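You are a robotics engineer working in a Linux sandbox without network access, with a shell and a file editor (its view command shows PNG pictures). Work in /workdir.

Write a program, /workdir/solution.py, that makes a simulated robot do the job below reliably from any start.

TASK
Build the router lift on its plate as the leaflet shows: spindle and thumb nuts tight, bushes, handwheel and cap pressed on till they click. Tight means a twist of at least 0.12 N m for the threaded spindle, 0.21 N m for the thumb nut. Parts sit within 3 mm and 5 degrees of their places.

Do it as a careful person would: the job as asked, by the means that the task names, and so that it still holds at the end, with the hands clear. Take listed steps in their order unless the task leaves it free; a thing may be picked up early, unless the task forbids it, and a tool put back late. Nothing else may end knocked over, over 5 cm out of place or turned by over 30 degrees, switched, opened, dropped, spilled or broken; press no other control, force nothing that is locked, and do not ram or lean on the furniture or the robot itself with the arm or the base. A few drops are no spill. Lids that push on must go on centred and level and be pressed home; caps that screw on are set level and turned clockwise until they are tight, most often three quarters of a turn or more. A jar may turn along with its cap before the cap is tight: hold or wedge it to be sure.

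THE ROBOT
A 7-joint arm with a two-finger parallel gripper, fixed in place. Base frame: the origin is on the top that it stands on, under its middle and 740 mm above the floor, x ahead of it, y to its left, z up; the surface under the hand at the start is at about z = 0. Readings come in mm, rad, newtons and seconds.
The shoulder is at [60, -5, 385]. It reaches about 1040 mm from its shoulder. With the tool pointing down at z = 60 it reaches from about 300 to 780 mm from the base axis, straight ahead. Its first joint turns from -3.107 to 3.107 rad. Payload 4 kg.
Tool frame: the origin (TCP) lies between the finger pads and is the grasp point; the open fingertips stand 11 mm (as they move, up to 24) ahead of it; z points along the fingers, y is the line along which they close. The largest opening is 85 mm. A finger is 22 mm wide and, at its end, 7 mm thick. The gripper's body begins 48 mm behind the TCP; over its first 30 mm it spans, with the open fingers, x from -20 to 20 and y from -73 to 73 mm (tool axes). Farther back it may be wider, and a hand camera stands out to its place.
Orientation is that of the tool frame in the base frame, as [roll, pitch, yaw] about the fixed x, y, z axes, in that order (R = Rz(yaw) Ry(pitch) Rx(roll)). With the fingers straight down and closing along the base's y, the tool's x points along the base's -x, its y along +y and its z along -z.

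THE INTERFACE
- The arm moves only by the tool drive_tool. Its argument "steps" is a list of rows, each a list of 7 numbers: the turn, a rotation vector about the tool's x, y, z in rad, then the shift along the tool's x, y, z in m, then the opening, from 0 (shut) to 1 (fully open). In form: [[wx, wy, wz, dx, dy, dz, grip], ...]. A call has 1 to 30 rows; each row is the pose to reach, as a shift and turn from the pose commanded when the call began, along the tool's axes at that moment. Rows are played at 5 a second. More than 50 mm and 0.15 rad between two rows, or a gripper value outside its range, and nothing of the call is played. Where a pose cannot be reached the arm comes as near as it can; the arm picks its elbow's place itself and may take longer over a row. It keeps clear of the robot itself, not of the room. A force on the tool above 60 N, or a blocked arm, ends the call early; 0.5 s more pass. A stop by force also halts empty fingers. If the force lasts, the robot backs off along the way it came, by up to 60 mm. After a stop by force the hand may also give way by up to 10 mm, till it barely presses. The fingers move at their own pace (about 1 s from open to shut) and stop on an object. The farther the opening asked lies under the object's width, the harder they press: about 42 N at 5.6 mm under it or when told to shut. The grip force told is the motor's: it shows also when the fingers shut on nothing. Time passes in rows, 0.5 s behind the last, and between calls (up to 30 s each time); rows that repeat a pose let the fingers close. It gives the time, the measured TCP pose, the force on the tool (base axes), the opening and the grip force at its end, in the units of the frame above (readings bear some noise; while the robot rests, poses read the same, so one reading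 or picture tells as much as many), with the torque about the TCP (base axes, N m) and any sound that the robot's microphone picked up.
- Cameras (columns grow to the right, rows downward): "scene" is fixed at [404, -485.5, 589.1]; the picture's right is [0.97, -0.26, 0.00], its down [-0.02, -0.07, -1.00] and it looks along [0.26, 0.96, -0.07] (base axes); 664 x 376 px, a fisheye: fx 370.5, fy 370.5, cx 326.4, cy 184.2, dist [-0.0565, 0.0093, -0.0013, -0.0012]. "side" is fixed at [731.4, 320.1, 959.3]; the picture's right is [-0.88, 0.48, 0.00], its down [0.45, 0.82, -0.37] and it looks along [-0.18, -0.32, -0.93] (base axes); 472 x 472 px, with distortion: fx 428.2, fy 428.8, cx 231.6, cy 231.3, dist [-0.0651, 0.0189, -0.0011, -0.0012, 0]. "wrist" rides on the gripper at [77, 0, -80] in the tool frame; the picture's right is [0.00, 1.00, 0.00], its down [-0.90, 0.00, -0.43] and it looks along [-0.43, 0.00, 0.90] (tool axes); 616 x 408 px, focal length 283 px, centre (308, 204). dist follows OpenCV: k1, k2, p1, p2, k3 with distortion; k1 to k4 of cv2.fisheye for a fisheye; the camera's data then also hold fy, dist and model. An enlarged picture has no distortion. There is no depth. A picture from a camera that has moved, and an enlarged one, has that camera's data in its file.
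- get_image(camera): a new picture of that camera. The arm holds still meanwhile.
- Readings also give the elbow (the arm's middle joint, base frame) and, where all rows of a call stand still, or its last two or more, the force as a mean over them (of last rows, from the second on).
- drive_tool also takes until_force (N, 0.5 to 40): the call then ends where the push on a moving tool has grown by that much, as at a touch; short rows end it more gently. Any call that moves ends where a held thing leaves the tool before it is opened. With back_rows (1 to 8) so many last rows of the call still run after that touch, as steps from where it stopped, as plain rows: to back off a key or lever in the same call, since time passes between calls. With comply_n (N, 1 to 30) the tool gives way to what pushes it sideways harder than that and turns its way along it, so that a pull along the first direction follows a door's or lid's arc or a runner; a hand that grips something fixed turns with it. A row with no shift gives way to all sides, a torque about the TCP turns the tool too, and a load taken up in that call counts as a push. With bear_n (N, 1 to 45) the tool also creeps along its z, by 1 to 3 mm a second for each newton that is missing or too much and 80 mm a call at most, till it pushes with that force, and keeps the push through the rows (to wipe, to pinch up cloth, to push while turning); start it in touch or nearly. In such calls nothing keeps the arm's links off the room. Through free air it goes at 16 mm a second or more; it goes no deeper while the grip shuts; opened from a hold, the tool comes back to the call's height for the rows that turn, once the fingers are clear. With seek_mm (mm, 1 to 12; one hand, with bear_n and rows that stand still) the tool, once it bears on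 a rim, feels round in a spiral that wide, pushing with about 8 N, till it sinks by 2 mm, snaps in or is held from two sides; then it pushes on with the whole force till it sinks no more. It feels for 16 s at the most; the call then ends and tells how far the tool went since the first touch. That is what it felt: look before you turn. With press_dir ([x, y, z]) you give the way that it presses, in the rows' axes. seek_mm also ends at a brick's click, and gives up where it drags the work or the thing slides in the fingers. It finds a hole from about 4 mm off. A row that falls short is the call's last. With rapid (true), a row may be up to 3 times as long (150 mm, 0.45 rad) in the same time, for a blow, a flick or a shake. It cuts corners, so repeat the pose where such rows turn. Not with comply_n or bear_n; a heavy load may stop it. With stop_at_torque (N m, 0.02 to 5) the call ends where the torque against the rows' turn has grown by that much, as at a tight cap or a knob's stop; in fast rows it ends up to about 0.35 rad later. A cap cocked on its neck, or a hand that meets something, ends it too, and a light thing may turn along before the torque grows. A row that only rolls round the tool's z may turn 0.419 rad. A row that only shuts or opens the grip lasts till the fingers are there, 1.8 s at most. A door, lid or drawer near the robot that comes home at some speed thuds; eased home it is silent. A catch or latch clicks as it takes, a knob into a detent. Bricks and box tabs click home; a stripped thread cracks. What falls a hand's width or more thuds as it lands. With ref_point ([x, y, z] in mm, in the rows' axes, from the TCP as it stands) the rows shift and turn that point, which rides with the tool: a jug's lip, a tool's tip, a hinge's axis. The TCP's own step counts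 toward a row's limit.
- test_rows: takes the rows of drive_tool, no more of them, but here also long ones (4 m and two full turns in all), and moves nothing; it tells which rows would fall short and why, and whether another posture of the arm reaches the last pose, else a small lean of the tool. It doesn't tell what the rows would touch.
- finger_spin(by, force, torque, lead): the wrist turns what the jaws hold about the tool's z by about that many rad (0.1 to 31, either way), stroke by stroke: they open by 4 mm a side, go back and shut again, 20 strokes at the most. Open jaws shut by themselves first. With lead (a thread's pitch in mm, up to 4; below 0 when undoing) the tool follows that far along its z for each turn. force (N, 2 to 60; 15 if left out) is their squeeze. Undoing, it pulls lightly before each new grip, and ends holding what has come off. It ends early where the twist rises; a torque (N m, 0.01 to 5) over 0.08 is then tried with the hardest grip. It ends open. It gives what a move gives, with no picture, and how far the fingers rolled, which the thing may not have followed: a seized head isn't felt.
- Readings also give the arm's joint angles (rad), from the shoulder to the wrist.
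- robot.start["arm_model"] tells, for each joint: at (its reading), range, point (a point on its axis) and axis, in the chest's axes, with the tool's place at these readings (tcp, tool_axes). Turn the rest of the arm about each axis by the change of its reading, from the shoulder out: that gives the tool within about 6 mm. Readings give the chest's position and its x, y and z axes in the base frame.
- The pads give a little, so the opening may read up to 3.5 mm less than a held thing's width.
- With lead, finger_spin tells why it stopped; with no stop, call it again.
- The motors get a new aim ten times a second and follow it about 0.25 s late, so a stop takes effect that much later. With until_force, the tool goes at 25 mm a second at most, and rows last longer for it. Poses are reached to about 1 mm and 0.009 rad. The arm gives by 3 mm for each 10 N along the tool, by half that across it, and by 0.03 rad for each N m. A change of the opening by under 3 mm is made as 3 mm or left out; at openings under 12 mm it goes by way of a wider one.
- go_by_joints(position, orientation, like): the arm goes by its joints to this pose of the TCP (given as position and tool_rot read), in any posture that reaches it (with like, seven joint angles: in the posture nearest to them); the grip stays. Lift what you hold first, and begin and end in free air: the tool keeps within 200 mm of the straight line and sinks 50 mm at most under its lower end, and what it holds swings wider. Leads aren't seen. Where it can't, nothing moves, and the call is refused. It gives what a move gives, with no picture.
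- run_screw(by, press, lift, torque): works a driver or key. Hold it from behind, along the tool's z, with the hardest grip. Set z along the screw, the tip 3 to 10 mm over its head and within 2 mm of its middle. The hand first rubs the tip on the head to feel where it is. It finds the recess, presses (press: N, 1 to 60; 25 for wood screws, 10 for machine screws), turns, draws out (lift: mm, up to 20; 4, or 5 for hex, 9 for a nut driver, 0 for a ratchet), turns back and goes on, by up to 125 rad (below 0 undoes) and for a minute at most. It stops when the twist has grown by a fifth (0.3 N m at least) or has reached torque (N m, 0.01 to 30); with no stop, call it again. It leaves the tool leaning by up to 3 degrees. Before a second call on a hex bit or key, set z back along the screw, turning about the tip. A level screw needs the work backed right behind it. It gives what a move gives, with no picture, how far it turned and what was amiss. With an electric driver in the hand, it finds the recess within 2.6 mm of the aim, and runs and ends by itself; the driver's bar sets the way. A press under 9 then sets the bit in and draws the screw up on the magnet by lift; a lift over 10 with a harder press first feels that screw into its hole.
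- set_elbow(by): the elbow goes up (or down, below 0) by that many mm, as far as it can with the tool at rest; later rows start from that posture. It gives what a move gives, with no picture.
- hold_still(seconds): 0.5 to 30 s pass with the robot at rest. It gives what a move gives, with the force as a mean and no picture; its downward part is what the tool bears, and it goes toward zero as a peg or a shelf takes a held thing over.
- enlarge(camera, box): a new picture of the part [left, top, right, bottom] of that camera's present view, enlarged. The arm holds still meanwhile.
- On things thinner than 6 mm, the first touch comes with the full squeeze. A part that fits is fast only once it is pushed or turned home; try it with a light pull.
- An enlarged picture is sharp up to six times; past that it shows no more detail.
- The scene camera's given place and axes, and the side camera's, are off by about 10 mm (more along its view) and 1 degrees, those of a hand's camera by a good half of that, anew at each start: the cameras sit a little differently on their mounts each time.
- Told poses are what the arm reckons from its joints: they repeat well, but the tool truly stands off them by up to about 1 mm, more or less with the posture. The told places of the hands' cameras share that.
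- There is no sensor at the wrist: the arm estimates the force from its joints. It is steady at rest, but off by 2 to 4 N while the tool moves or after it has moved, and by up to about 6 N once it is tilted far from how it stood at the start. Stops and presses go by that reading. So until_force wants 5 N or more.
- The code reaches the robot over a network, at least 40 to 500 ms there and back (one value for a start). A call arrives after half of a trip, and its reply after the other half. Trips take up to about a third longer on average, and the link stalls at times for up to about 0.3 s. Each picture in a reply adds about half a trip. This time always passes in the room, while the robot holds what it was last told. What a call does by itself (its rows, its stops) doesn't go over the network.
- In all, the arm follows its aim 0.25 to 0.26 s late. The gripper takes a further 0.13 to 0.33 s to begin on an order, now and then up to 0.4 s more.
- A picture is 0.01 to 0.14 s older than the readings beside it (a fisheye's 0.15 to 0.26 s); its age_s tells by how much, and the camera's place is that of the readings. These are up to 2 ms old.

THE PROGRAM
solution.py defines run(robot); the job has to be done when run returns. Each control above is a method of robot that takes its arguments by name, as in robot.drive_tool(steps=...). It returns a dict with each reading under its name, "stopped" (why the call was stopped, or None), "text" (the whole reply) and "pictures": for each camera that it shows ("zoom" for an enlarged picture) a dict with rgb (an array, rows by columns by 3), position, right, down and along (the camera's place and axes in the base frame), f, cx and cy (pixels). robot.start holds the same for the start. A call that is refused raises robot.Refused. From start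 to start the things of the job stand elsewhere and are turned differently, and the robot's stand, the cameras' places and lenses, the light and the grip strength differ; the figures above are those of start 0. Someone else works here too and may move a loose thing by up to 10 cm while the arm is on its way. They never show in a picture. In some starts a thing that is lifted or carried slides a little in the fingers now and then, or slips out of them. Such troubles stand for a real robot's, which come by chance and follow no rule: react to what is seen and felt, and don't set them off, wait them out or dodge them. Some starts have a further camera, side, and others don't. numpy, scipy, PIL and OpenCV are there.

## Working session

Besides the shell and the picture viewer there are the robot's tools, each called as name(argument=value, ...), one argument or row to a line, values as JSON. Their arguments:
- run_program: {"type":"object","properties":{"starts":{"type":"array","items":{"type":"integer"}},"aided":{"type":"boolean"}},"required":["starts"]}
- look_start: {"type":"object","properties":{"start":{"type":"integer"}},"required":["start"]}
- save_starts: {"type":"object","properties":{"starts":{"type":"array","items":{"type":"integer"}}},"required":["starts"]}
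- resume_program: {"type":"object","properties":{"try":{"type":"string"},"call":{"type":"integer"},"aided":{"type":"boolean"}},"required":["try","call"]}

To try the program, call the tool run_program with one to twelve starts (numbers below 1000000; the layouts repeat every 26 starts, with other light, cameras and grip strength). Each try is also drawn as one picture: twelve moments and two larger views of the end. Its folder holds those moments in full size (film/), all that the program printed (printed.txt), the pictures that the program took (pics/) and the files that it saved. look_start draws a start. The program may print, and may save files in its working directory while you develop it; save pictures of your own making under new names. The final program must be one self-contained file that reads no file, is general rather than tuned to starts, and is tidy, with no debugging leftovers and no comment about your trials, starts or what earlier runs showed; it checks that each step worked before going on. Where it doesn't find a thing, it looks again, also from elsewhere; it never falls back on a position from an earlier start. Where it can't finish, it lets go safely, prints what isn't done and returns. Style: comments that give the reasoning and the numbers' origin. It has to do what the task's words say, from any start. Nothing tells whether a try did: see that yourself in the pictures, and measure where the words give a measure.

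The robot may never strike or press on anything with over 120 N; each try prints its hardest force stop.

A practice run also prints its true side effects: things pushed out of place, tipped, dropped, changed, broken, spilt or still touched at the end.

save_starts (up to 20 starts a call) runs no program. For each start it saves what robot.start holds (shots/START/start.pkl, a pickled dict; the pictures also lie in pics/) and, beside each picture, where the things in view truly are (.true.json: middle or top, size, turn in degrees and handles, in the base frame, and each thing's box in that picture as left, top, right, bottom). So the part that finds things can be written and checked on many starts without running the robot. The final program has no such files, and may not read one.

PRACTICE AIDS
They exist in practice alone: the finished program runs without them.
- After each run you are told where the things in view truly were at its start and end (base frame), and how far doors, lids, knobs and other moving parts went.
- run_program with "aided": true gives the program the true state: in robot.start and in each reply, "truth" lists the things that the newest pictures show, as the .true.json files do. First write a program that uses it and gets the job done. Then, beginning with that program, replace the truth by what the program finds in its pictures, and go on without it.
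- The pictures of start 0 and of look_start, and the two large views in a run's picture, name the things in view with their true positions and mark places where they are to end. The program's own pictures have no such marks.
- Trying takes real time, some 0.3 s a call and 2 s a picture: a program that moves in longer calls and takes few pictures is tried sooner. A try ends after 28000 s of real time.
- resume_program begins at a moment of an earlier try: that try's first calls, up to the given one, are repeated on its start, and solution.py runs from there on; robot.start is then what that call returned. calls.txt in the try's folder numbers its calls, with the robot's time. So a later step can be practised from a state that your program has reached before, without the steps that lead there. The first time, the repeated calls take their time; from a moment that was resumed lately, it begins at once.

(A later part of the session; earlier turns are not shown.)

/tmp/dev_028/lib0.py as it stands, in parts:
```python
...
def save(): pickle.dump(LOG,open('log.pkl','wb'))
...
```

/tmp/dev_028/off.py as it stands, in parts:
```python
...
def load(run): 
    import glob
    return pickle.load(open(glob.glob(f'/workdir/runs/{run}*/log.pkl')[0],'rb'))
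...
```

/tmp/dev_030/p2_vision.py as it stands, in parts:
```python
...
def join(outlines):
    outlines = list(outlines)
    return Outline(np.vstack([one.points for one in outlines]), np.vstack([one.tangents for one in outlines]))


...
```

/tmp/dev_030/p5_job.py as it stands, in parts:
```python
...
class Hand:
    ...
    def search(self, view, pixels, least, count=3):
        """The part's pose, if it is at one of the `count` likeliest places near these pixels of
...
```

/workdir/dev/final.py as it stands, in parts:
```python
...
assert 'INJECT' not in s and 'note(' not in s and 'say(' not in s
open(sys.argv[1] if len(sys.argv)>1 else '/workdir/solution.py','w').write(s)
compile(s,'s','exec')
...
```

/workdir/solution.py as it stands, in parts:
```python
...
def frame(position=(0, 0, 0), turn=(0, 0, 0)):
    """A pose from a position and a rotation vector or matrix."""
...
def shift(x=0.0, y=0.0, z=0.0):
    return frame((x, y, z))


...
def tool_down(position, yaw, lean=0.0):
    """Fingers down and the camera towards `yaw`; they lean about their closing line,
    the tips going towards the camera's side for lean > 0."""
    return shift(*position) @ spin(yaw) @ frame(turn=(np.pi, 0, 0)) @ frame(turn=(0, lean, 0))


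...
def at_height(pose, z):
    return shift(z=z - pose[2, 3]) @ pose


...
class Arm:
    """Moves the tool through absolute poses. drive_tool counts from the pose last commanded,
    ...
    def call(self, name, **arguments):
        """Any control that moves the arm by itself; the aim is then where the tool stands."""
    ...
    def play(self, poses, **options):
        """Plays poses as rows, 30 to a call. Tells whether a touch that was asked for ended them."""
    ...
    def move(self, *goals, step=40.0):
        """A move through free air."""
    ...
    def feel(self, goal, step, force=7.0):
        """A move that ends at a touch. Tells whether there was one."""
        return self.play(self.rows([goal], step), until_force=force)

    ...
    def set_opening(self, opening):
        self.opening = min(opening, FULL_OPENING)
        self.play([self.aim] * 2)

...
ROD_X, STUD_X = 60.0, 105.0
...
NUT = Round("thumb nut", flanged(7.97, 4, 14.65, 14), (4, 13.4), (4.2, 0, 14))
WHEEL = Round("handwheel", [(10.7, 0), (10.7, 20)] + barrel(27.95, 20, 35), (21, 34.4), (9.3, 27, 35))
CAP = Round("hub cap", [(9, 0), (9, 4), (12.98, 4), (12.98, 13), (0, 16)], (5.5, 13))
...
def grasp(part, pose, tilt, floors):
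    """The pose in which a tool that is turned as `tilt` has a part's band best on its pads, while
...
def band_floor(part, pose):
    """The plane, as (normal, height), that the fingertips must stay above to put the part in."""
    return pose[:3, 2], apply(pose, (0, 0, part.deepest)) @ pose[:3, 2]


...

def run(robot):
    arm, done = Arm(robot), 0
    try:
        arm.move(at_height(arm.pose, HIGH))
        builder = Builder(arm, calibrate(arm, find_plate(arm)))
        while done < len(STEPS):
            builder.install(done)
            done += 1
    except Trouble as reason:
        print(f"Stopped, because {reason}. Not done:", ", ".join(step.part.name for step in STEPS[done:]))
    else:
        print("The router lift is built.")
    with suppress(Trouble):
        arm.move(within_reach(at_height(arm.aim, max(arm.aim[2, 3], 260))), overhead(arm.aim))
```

View /workdir/runs/030_start17/film.png

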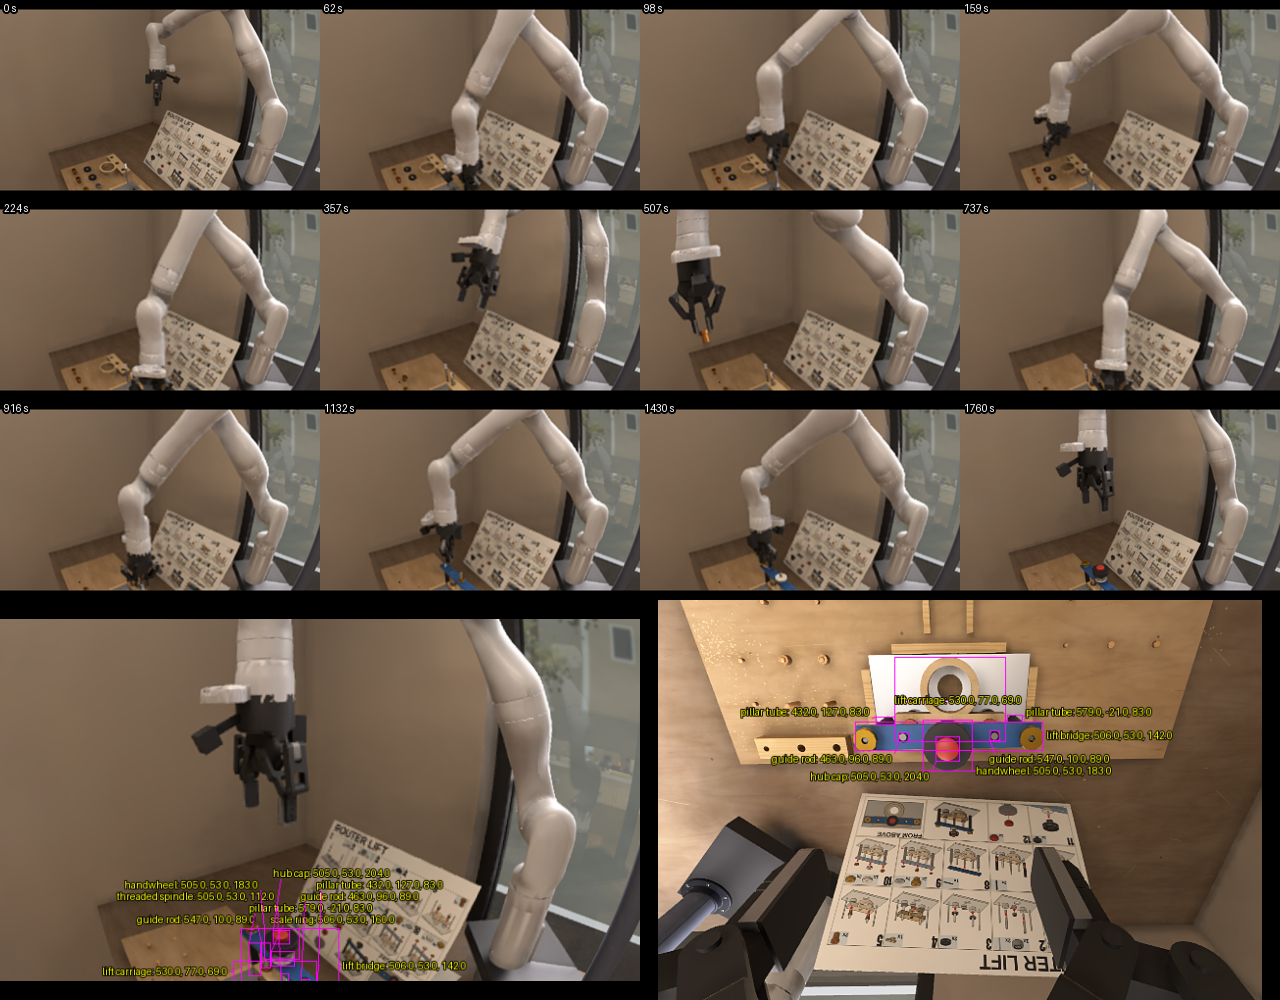

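```bash
cd /workdir; ls runs/030_start17/pics | head -8; ls runs/030_start17/pics | wc -l; cat runs/030_start17/pics/$(ls runs/030_start17/pics | grep json | sed -n 20p); echo; awk '{print NF}' runs/030_start17/calls.txt | sort | uniq -c
cat > /tmp/c.py <<'EOF'
import re
for s in range(13,25):
    L=[l.split() for l in open(f'/workdir/runs/030_start{s}/calls.txt')]
    n=[l[3] for l in L]
    # surveys = 4 enlargements in a row
    sv=[i for i in range(len(n)-3) if n[i:i+4]==['enlarge']*4 and n[i-1]!='enlarge']
    print(s,len(sv),'surveys; calls between',[b-a for a,b in zip(sv,sv[1:]+[len(n)])],'spins',n.count('finger_spin'))
EOF
python3 /tmp/c.py
cat > /tmp/m.py <<'EOF'
from PIL import Image,ImageDraw
W,H=600,300
M=Image.new('RGB',(3*W,4*H))
for k,s in enumerate(range(13,25)):
    im=Image.open(f'/workdir/runs/030_start{s}/film.png').convert('RGB'); w,h=im.size
    t=im.crop((w//2+20,h-400,w-20,h-100)).resize((W,H)); ImageDraw.Draw(t).text((4,4),str(s),fill=(0,255,0)); M.paste(t,(k%3*W,k//3*H))
M.save('/workdir/tmp/ends.png')
EOF
python3 /tmp/m.py
```

```text
000_scene.json
000_scene.png
000_side.json
000_side.png
000_wrist.json
000_wrist.png
001_wrist.json
001_wrist.png
478
{"position": [788.6, 4.9, 154.7], "right": [0.0062, -1.0, 0.0038], "down": [-0.9018, -0.004, 0.4323], "along": [-0.4322, -0.0063, -0.9017], "f": 1540.0, "cx": 452.2, "cy": 97.9, "age_s": 0.021}
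    685 4
13 20 surveys; calls between [23, 23, 25, 23, 23, 22, 28, 29, 28, 24, 24, 48, 23, 23, 25, 23, 27, 32, 28, 22] spins 8
14 20 surveys; calls between [23, 23, 25, 23, 25, 22, 28, 29, 26, 24, 24, 44, 23, 23, 23, 23, 26, 25, 40, 27] spins 8
15 20 surveys; calls between [23, 23, 25, 23, 25, 22, 28, 29, 28, 24, 24, 44, 23, 23, 23, 23, 27, 26, 28, 27] spins 8
16 20 surveys; calls between [23, 23, 25, 23, 23, 22, 28, 29, 28, 24, 24, 63, 23, 23, 23, 23, 25, 28, 28, 27] spins 8
17 24 surveys; calls between [23, 23, 25, 23, 23, 24, 20, 19, 64, 19, 49, 40, 26, 24, 24, 37, 23, 23, 23, 23, 26, 25, 28, 26] spins 8
18 20 surveys; calls between [23, 23, 25, 23, 23, 22, 28, 29, 28, 24, 24, 46, 23, 23, 23, 23, 27, 25, 28, 27] spins 8
19 20 surveys; calls between [23, 23, 25, 23, 23, 24, 28, 29, 28, 24, 24, 37, 23, 23, 23, 23, 25, 28, 28, 27] spins 8
20 21 surveys; calls between [23, 23, 25, 23, 23, 22, 28, 29, 28, 24, 24, 48, 18, 86, 23, 23, 23, 27, 25, 28, 27] spins 8
21 20 surveys; calls between [23, 23, 25, 23, 23, 22, 28, 29, 30, 24, 24, 37, 23, 23, 23, 23, 26, 25, 28, 27] spins 8
22 20 surveys; calls between [23, 23, 27, 23, 23, 24, 31, 29, 32, 24, 24, 44, 23, 23, 23, 23, 27, 27, 28, 27] spins 8
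23 20 surveys; calls between [23, 23, 25, 23, 23, 24, 28, 29, 28, 24, 24, 37, 23, 23, 23, 23, 27, 28, 28, 27] spins 8
24 22 surveys; calls between [22, 23, 27, 23, 23, 24, 30, 29, 33, 24, 24, 44, 23, 23, 23, 23, 26, 18, 30, 65, 28, 23] spins 8
```

View /workdir/tmp/ends.png

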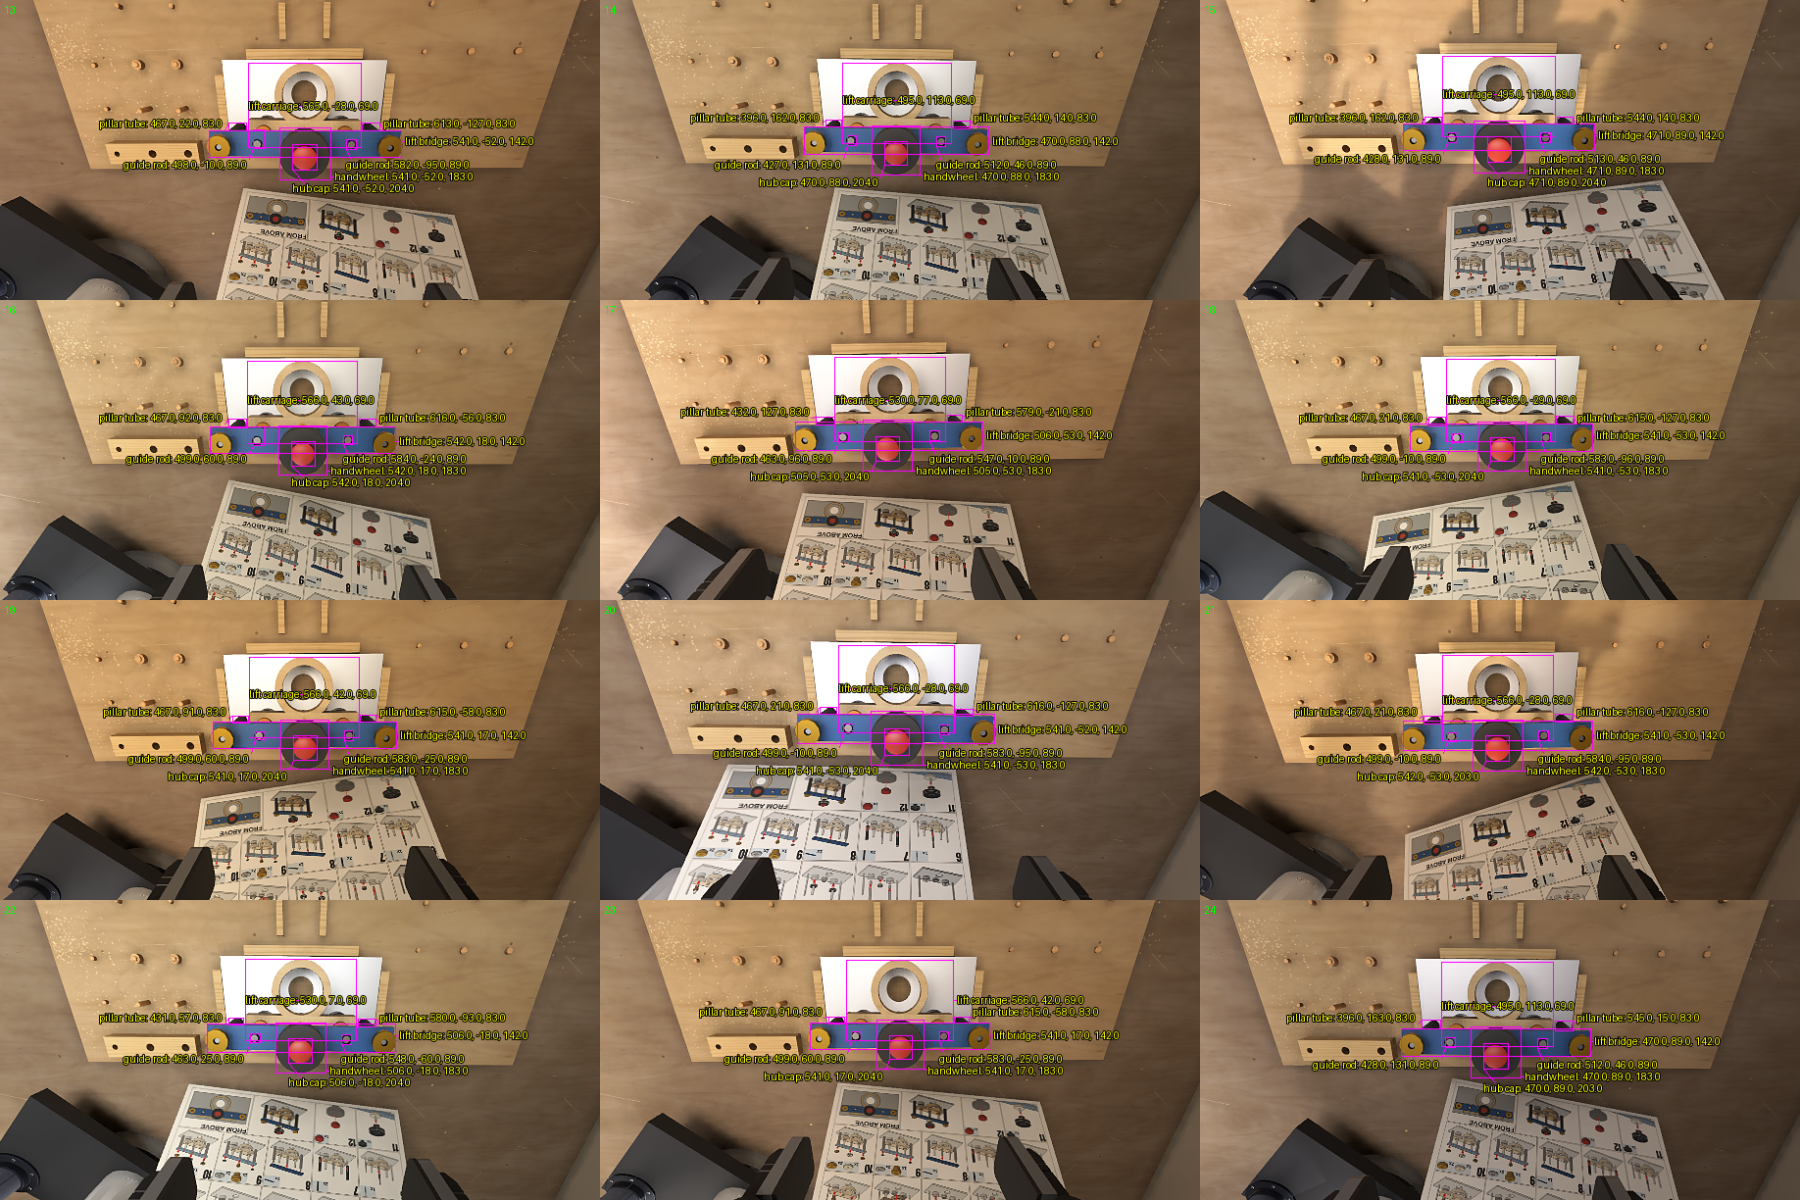

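```bash
cd /workdir; cat > /tmp/m2.py <<'EOF'
import glob,sys,os
from PIL import Image,ImageDraw
def pics(s):
    L=[l.split() for l in open(f'/workdir/runs/030_start{s}/calls.txt')]
    fs=[f for f in sorted(glob.glob(f'/workdir/runs/030_start{s}/pics/*.png')) if not os.path.basename(f).startswith('000')]
    cs=[l for l in L if l[3] in('enlarge','get_image')]
    assert len(fs)==len(cs),(len(fs),len(cs))
    n=[l[3] for l in L]
    sv=[i for i in range(len(n)-3) if n[i:i+4]==['enlarge']*4 and n[i-1]!='enlarge']
    return L,dict(zip([int(c[0])-1 for c in cs],fs)),sv+[len(L)]
def mont(items,cols,out,W=230):
    H=W*2//3; M=Image.new('RGB',(cols*W,-(-len(items)//cols)*H))
    for k,(f,t) in enumerate(items):
        im=Image.open(f).convert('RGB').resize((W,H)); ImageDraw.Draw(im).text((3,3),t,fill=(0,255,0)); M.paste(im,(k%cols*W,k//cols*H))
    M.save(out)
def span(s,a,b):
    L,P,sv=pics(s); skip={i+d for i in sv for d in range(4)}
    return [(P[i],f's{s} c{i+1} {L[i][1]}s') for i in range(sv[a],sv[b]) if i in P and i not in skip]
if __name__=='__main__':
    mont(span(17,6,12),8,'/workdir/tmp/a.png')
    mont(span(20,12,14)+span(24,17,20),8,'/workdir/tmp/b.png')
    mont(span(14,18,19)+span(16,11,12),8,'/workdir/tmp/c.png')
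EOF
python3 /tmp/m2.py
```

```text
(no output)
```

View /workdir/tmp/a.png

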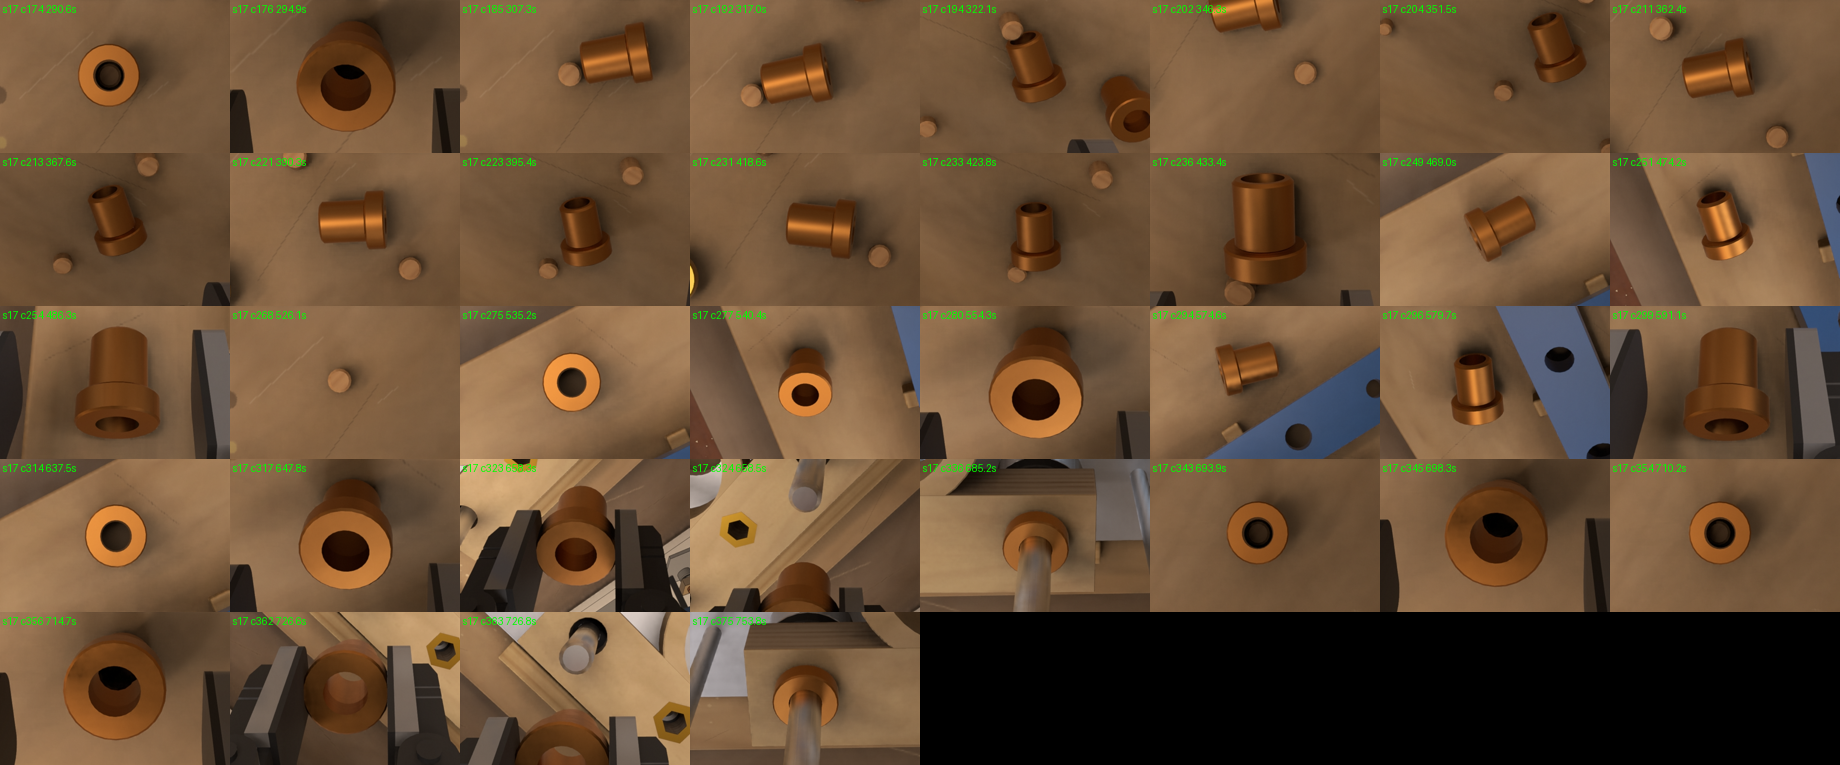

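View /workdir/tmp/b.png

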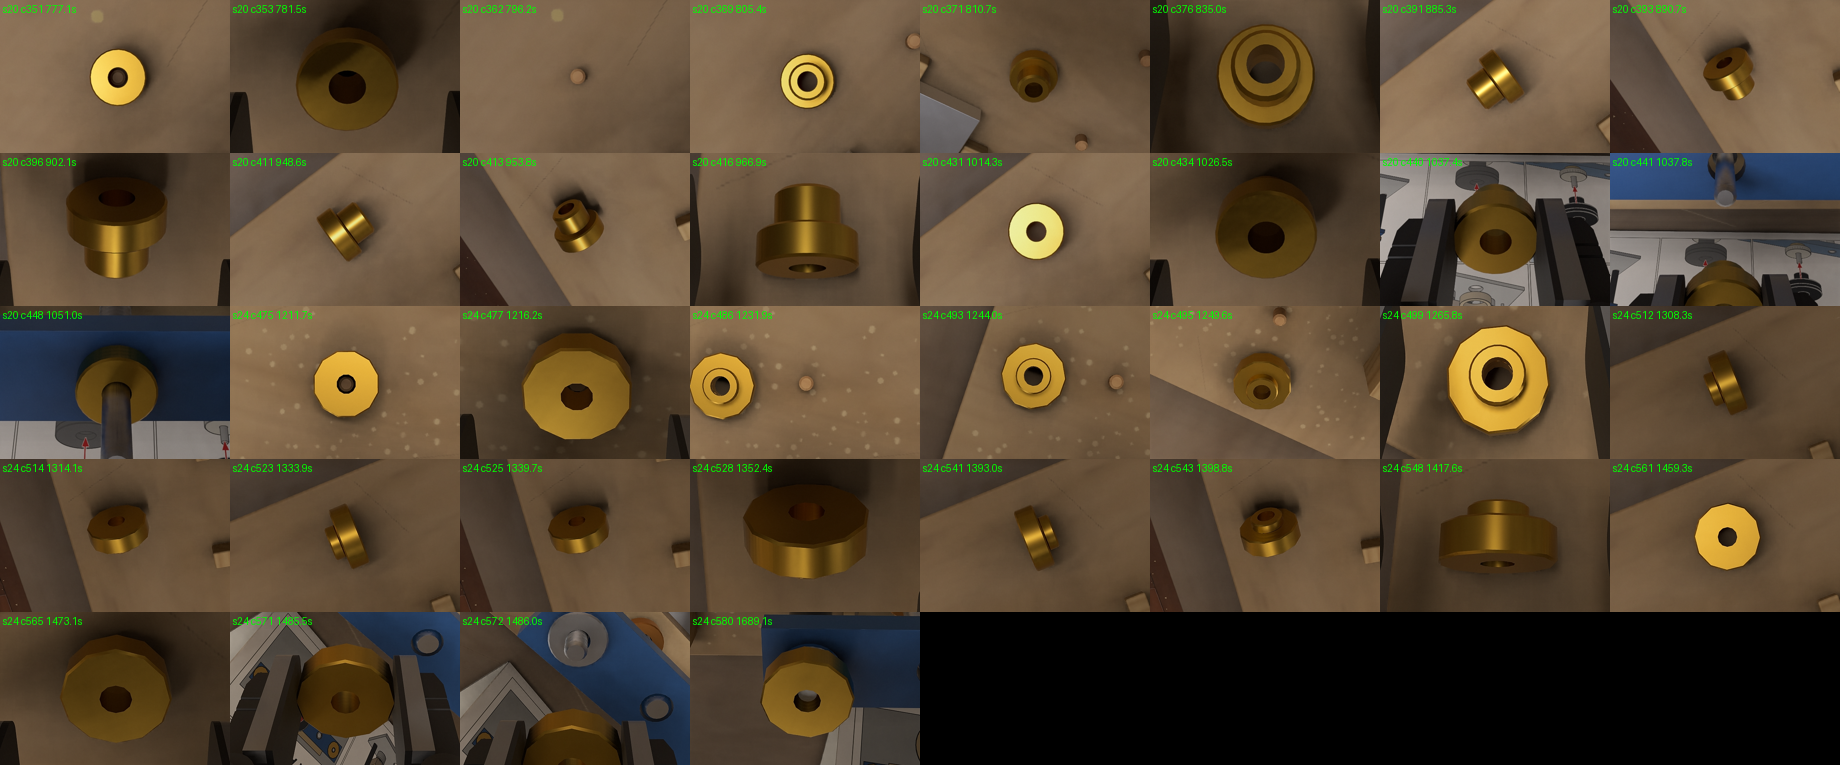

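View /workdir/tmp/c.png

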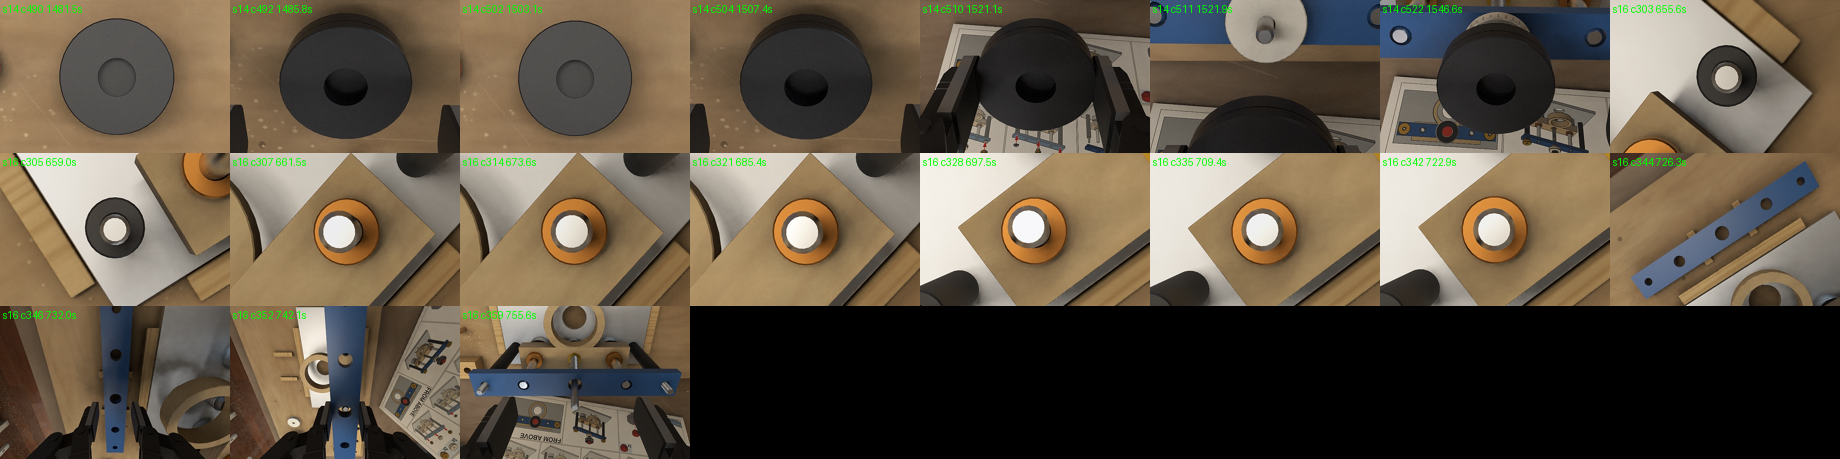

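```bash
cd /workdir; for s in 13 15 24; do echo "== $s"; tail -n 20 runs/030_start$s/calls.txt | tr '\n' ';'; echo; done
python3 - <<'EOF'
import glob,re
for f in sorted(glob.glob('/workdir/runs/02[4-9]_start*/log.txt')):
    t=open(f).read()
    if 'STEP 19' in t:
        c=t[t.index('STEP 19'):]
        if 'seated hub cap' in c and not re.search(r'^\W*press',c,re.M) and ' press ' not in c:
            print(f); print('\n'.join(l[:230] for l in c.splitlines() if re.search('entry|down|seek|heard|seated',l))); 
EOF
grep -h -m3 -E "spun" runs/029_start131/log.txt | cut -c1-260; cat dev/ol.py | head -30
```

```text
== 13
529 1439.2 s enlarge;530 1439.4 s enlarge;531 1444.8 s drive_tool;532 1444.9 s enlarge;533 1449.1 s drive_tool;534 1449.2 s enlarge;535 1450.4 s drive_tool;536 1452.0 s drive_tool;537 1453.6 s drive_tool;538 1455.2 s drive_tool;539 1461.2 s drive_tool;540 1461.4 s enlarge;541 1461.7 s enlarge;542 1463.4 s drive_tool;543 1465.8 s drive_tool;544 1467.2 s drive_tool;545 1468.5 s drive_tool;546 1470.5 s drive_tool;547 1470.7 s enlarge;548 1472.8 s drive_tool;
== 15
524 1393.2 s enlarge;525 1394.3 s drive_tool;526 1395.9 s drive_tool;527 1397.5 s drive_tool;528 1399.1 s drive_tool;529 1405.1 s drive_tool;530 1405.2 s enlarge;531 1405.4 s enlarge;532 1407.2 s drive_tool;533 1409.6 s drive_tool;534 1410.6 s drive_tool;535 1412.4 s drive_tool;536 1414.2 s drive_tool;537 1415.4 s drive_tool;538 1420.4 s drive_tool;539 1422.2 s drive_tool;540 1423.8 s drive_tool;541 1426.2 s drive_tool;542 1426.3 s enlarge;543 1428.4 s drive_tool;
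== 24
614 1746.0 s enlarge;615 1751.2 s drive_tool;616 1751.4 s enlarge;617 1755.6 s drive_tool;618 1755.8 s enlarge;619 1757.1 s drive_tool;620 1758.8 s drive_tool;621 1760.5 s drive_tool;622 1762.5 s drive_tool;623 1768.5 s drive_tool;624 1768.8 s enlarge;625 1769.2 s enlarge;626 1771.1 s drive_tool;627 1773.6 s drive_tool;628 1774.8 s drive_tool;629 1776.9 s drive_tool;630 1778.2 s drive_tool;631 1780.3 s drive_tool;632 1780.5 s enlarge;633 1782.8 s drive_tool;
/workdir/runs/024_start36/log.txt
[293] c663 entry False 178.168 [0.482 0.12 ] [-3.1 -1.8  6.2]
   <664 drive_tool> heard: snap [-0.248, 0.614, -0.206, 1.646, 0.145, 0.89, 0.771] [541.0, -52.6, 224.8]
[294] c664 down False 177.168 [-2.6 -1.3 10. ]
[295] c668 seated hub cap 1.0 [ 0.31  -0.305  1.694]
/workdir/runs/025_start56/log.txt
[244] c525 entry True 182.422 [1.544 0.531] [-1.4  0.3  0.3]
   <526 drive_tool> heard: snap [-0.124, 0.614, -0.251, 1.655, 0.195, 0.892, 0.576] [540.6, 17.8, 224.9]
[245] c526 seek 182.422 177.121 [-0.398 -0.273] [ 0.4 -0.9 -0.1]
[246] c530 seated hub cap 0.989 [-0.064  0.007  0.31 ]
[112] c256 spun None 145.3 16.93
[113] c257 spun the twist at the wrist rose to the torque asked for 142.2 6.51
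[243] c571 spun None 183.2 16.057
# offline helpers: load the program's parts
import glob,sys
for f in sorted(glob.glob('/workdir/dev/p[0-9]_*.py')): exec(open(f).read())
exec(open('/workdir/dev/dbg.py').read())
from show import load,img
from mont import mont
def view_of(l):
    v=View.__new__(View); v.rgb=cv2.imdecode(l['jpg'],1); v.tool=l['tool']; v.camera=l['camera']; v.focal=l['focal']; v.centre=l['centre']
    v.tones = blur(np.sqrt(v.rgb.astype(np.float32) + 4), 0.9); v.field, v.grain = edge_field(v.tones); v.news=np.ones(v.rgb.shape[:2],np.float32); return v
def over(l,v,thing,pose,g=0.6):
    l=dict(l); l['px']=v.project(apply(pose,v.outline_of(thing,pose).points)); return img(l,g=g)
PARTS={p.name:p for p in (BEARING,ROD,BUFFER,BUSH,SPINDLE,TUBE,COLLAR,WASHER,SCALE,NUT,WHEEL,CAP,CARRIAGE,BRIDGE,CUP,BOSS,STUD)}
def old_pose(l,part):
    # pose from an old log's outline: the first 48 points are a ring on the top face
    P=l['outline'][0][:48]; c=P.mean(0); n=np.cross(P[0]-c,P[12]-c); n/=np.linalg.norm(n); x=(P[0]-c); x/=np.linalg.norm(x)
    h=14 if part is CAP else part.height
    return frame(c-n*h,np.c_[x,np.cross(n,x),n])
import ast
def state(run):
    r=run.split('s'); st=[l for l in open(f'/workdir/runs/{r[0]}_start{r[1]}/log.txt') if l.startswith('STATE')][0]
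    return tuple(map(np.array,ast.literal_eval(st[6:st.index(' call')])))
```

```bash
cd /workdir; cat > /tmp/m3.py <<'EOF'
exec(open('/tmp/m2.py').read().split("if __name__")[0])
items=[]
for s in range(13,25):
    L,P,sv=pics(s)
    extra={17:{7,8,9,10},20:{13},24:{18,19}}.get(s,set())
    starts=[v for k,v in enumerate(sv) if k not in extra]
    assert len(starts)==21
    for step,name in ((11,'bushes'),(16,'nut 1'),(17,'nut 2'),(19,'cap')):
        i=max(i for i in P if i<starts[step+1]); items.append((P[i],f's{s} {name}'))
mont(items,8,'/workdir/tmp/a.png',235)
EOF
python3 /tmp/m3.py
cp solution.py /workdir/dev/final_030.py.keep
python3 - <<'EOF'
s=open('/tmp/solution_030.py').read()
s=s[:s.index('def run(robot):')]+'''def run(robot):
    arm = Arm(robot)
    truth = robot.get_image(camera="wrist")["truth"] + robot.start.get("truth", [])
    def middles(name):
        found = {tuple(np.round(t["middle"])) for t in truth if name in t["name"] and "middle" in t}
        return [np.array(m, float) for m in sorted(found)]
    print(truth[0])
    tubes, cap = middles("pillar tube"), middles("hub cap")[0]
    print(tubes, cap)
    along = np.radians(135)
    plate = frame((*cap[:2], 19.0), (0, 0, along))
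    front = along - np.pi / 2
    def go(part, pose, yaw):
        grip = grasp(part, pose, tool_down((0, 0, 0), yaw), [band_floor(part, pose)])
        arm.move(at_height(arm.aim, 290))
        arm.opening = part.width + 12
        arm.move(at_height(grip, 290), shift(z=18) @ grip)
        print("  met", arm.feel(grip, 3), round(arm.pose[2, 3] - grip[2, 3], 1))
    def twist(name, torque, lead):
        r = arm.call("finger_spin", by=1.0, force=40, torque=torque, lead=lead)
        arm.opening = arm.width
        print(name, torque, "|", r["stopped"], "| rolled", r["fingers rolled"])
    def pull(name):
        arm.set_opening(0)
        before = np.array(robot.hold_still(seconds=1)["ft_force"])
        arm.play([shift(z=k * 0.4) @ arm.aim for k in (1, 2, 3, 3)])
        after = np.array(robot.hold_still(seconds=1)["ft_force"])
        print(name, "width", arm.width, "pull", (after - before).round(1))
        arm.play([shift(z=-1.2) @ arm.aim] * 2)
    for side in (-1, 1):
        go(NUT, plate @ shift(side * STUD_X, 0, 131), front + side * np.pi / 4)
        twist("nut", 0.21, 1.25)
        arm.set_opening(NUT.width + 12)
    go(CAP, plate @ shift(z=177.7), front)
    pull("cap")
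    arm.set_opening(CAP.width + 12)
    go(WHEEL, plate @ shift(z=146.4), front)
    pull("wheel")
    arm.set_opening(WHEEL.width + 12)
    twist("spindle by the wheel", 0.12, 3.0)
    arm.set_opening(WHEEL.width + 12)
    arm.move(at_height(arm.aim, 300))
'''
compile(s,'s','exec'); open('/workdir/solution.py','w').write(s)
EOF
python3 -c "
import json,glob
f=sorted(glob.glob('/workdir/shots/*/pics/*wrist*.true.json'))[0]; d=json.load(open(f)); print(str(d)[:500])"
```

```text
{'time_s': 0.0, 'things': [{'name': 'lift carriage', 'centre': [657.0, -241.0, 31.0], 'size': [166.0, 121.0, 22.0], 'yaw': 135.0, 'tilt': 0, 'foot_top_z': [20.0, 42.0], 'box': [203, 165, 322, 280]}, {'name': 'lift bridge', 'centre': [576.0, 53.0, 33.0], 'size': [240.0, 32.0, 10.0], 'yaw': 135.0, 'tilt': 0, 'foot_top_z': [28.0, 38.0], 'box': [430, 98, 616, 252]}, {'name': 'thrust bearing', 'centre': [675.0, -102.0, 26.0], 'size': [26.0, 26.0, 12.0], 'yaw': 135.0, 'tilt': 0, 'foot_top_z': [20.0, 3
```

View /workdir/tmp/a.png

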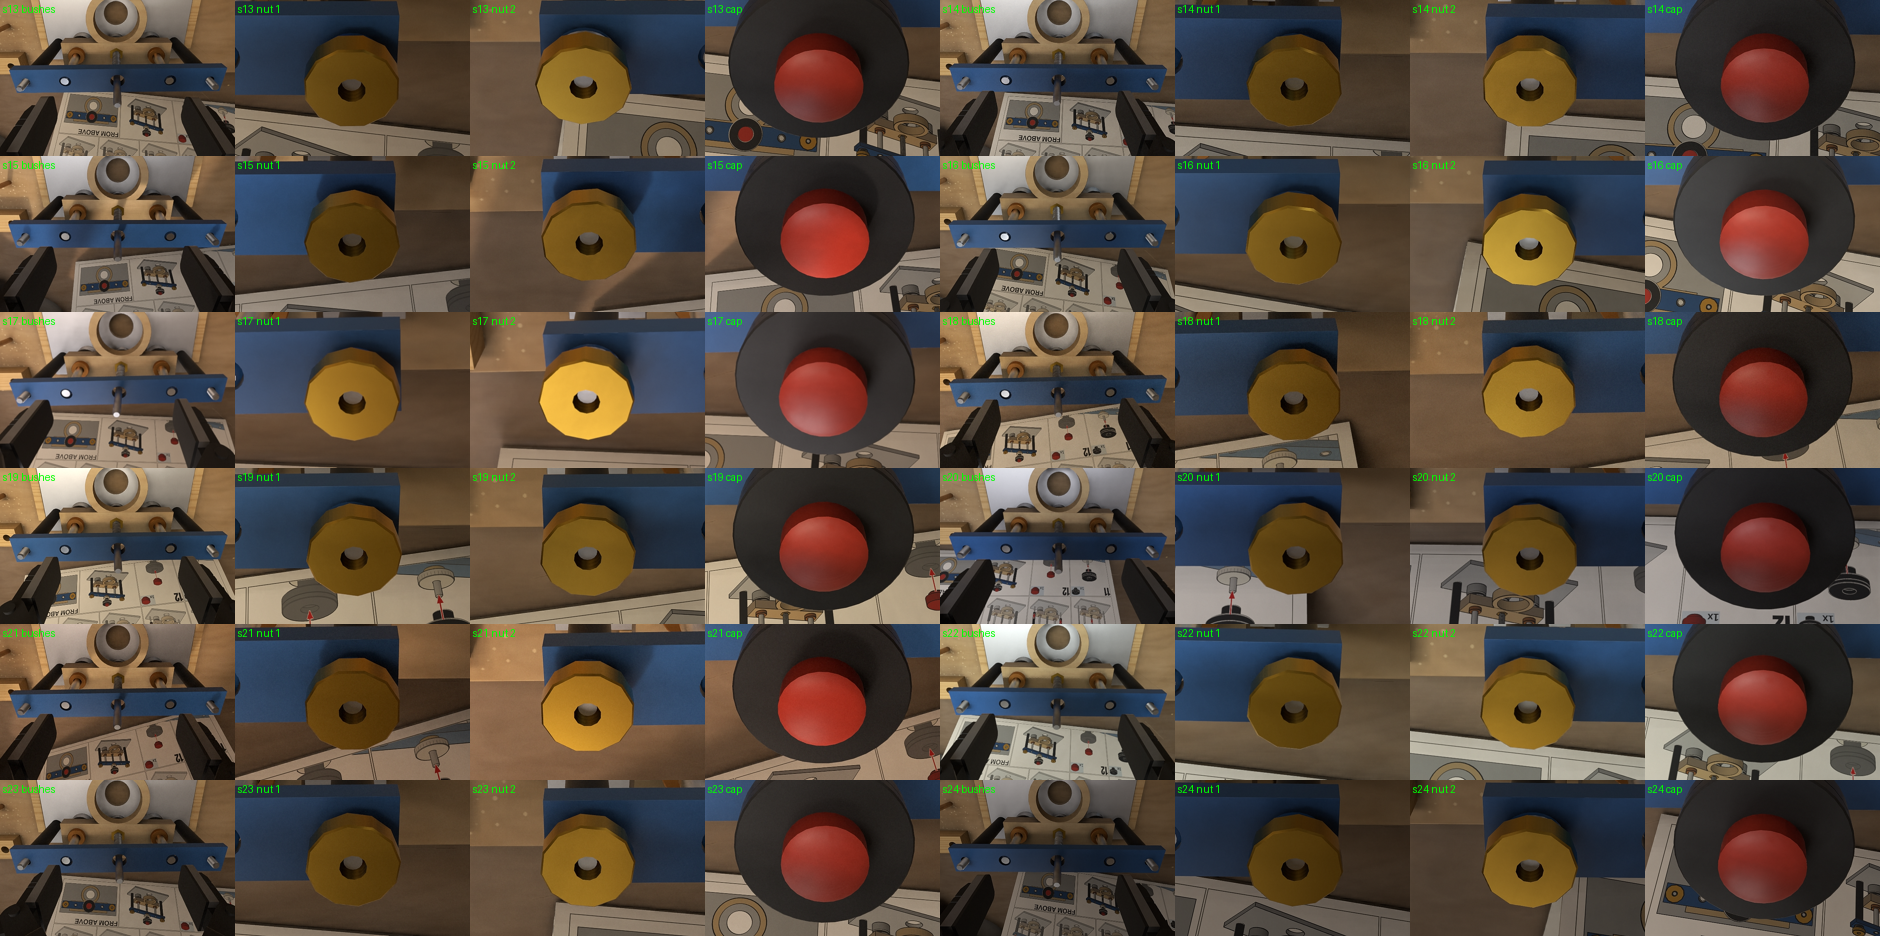

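```bash
cd /workdir; python3 - <<'EOF'
s=open('solution.py').read()
a=s.index('    truth = robot.get_image'); b=s.index('    along = np.radians(135)')
s=s[:a]+'    cap = np.array([470.2, 88.8])\n'+s[b:]
compile(s,'s','exec'); open('solution.py','w').write(s)
EOF
tail -n 45 solution.py | head -8
```

```text
                if self.attempt(pose):
                    return
                setbacks = 0
            except Trouble as reason:
                trouble, setbacks = str(reason), setbacks + 1
                self.let_go()
        raise Trouble(trouble)
```

resume_program(
  try="030_start24",
  call=633,
  aided=false,
)

```text
start 24: the program ran to its end; ended at 1874 s after 32 calls; force stops 0; side effects: none; picture: runs/031_start24/film.png
truly, at the start (base frame, mm): lift carriage middle [657.0, -99.0, 31.0], turned 135.0 degrees; lift bridge middle [576.0, 194.0, 33.0], turned 135.0 degrees; thrust bearing middle [675.0, 39.0, 26.0], turned 135.0 degrees; brass collar middle [718.0, 81.0, 29.0], turned 135.0 degrees; scale ring middle [456.0, 343.0, 24.0], turned 135.0 degrees; guide rod middle [304.0, 198.0, 79.0], turned 135.0 degrees; rubber buffer middle [725.0, -11.0, 24.0], turned 135.0 degrees; pillar tube middle [354.0, 247.0, 74.0], turned 135.0 degrees; pillar washer middle [400.0, 293.0, 33.0], turned 135.0 degrees; guide rod middle [262.0, 240.0, 79.0], turned 135.0 degrees; rubber buffer middle [774.0, -60.0, 24.0], turned 135.0 degrees; pillar tube middle [311.0, 290.0, 74.0], turned 135.0 degrees; pillar washer middle [357.0, 336.0, 33.0], turned 135.0 degrees; threaded spindle middle [219.0, 283.0, 92.0], turned 135.0 degrees; handwheel middle [403.0, 396.0, 37.0], turned 135.0 degrees; hub cap middle [350.0,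 449.0, 28.0], turned 135.0 degrees
truly, at the end (base frame, mm): lift carriage middle [494.0, 114.0, 69.0], turned 136.0 degrees; lift bridge middle [470.0, 89.0, 142.0], turned 135.0 degrees; thrust bearing middle [470.0, 89.0, 44.0], turned 177.0 degrees; brass collar middle [470.0, 89.0, 146.0], turned 173.0 degrees; scale ring middle [470.0, 89.0, 160.0], turned -178.0 degrees; guide rod middle [513.0, 47.0, 89.0], turned 99.0 degrees; rubber buffer middle [513.0, 46.0, 54.0], turned 135.0 degrees; pillar tube middle [545.0, 15.0, 83.0], turned 95.0 degrees; pillar washer middle [544.0, 15.0, 149.0], turned 114.0 degrees; guide rod middle [427.0, 131.0, 89.0], turned -142.0 degrees; rubber buffer middle [427.0, 131.0, 54.0], turned -132.0 degrees; pillar tube middle [396.0, 163.0, 83.0], turned 176.0 degrees; pillar washer middle [396.0, 163.0, 149.0], turned 155.0 degrees; threaded spindle middle [470.0, 89.0, 112.0], turned 126.0 degrees; handwheel middle [470.0, 89.0, 183.0], turned 128.0 degrees; hub cap middle [470.0, 89.0, 203.0], turned 121.0 degrees
  met False -0.1
nut 0.21 | the twist at the wrist rose to the torque asked for | rolled 0.0
  met False -0.2
nut 0.21 | the twist at the wrist rose to the torque asked for | rolled 0.0
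  met False -0.2
cap width 25.6 pull [-1.9  0.9 -1.2]
  met False 0.4
wheel width 56.0 pull [-0.5  0.7 -3.1]
spindle by the wheel 0.12 | the twist at the wrist rose to the torque asked for | rolled 0.017
```

```bash
cd /workdir; cp /tmp/solution_030.py solution.py; cmp solution.py runs/030_start24/solution.py && echo "restored: identical to the file that ran the 12 tries"
```

```text
restored: identical to the file that ran the 12 tries
```

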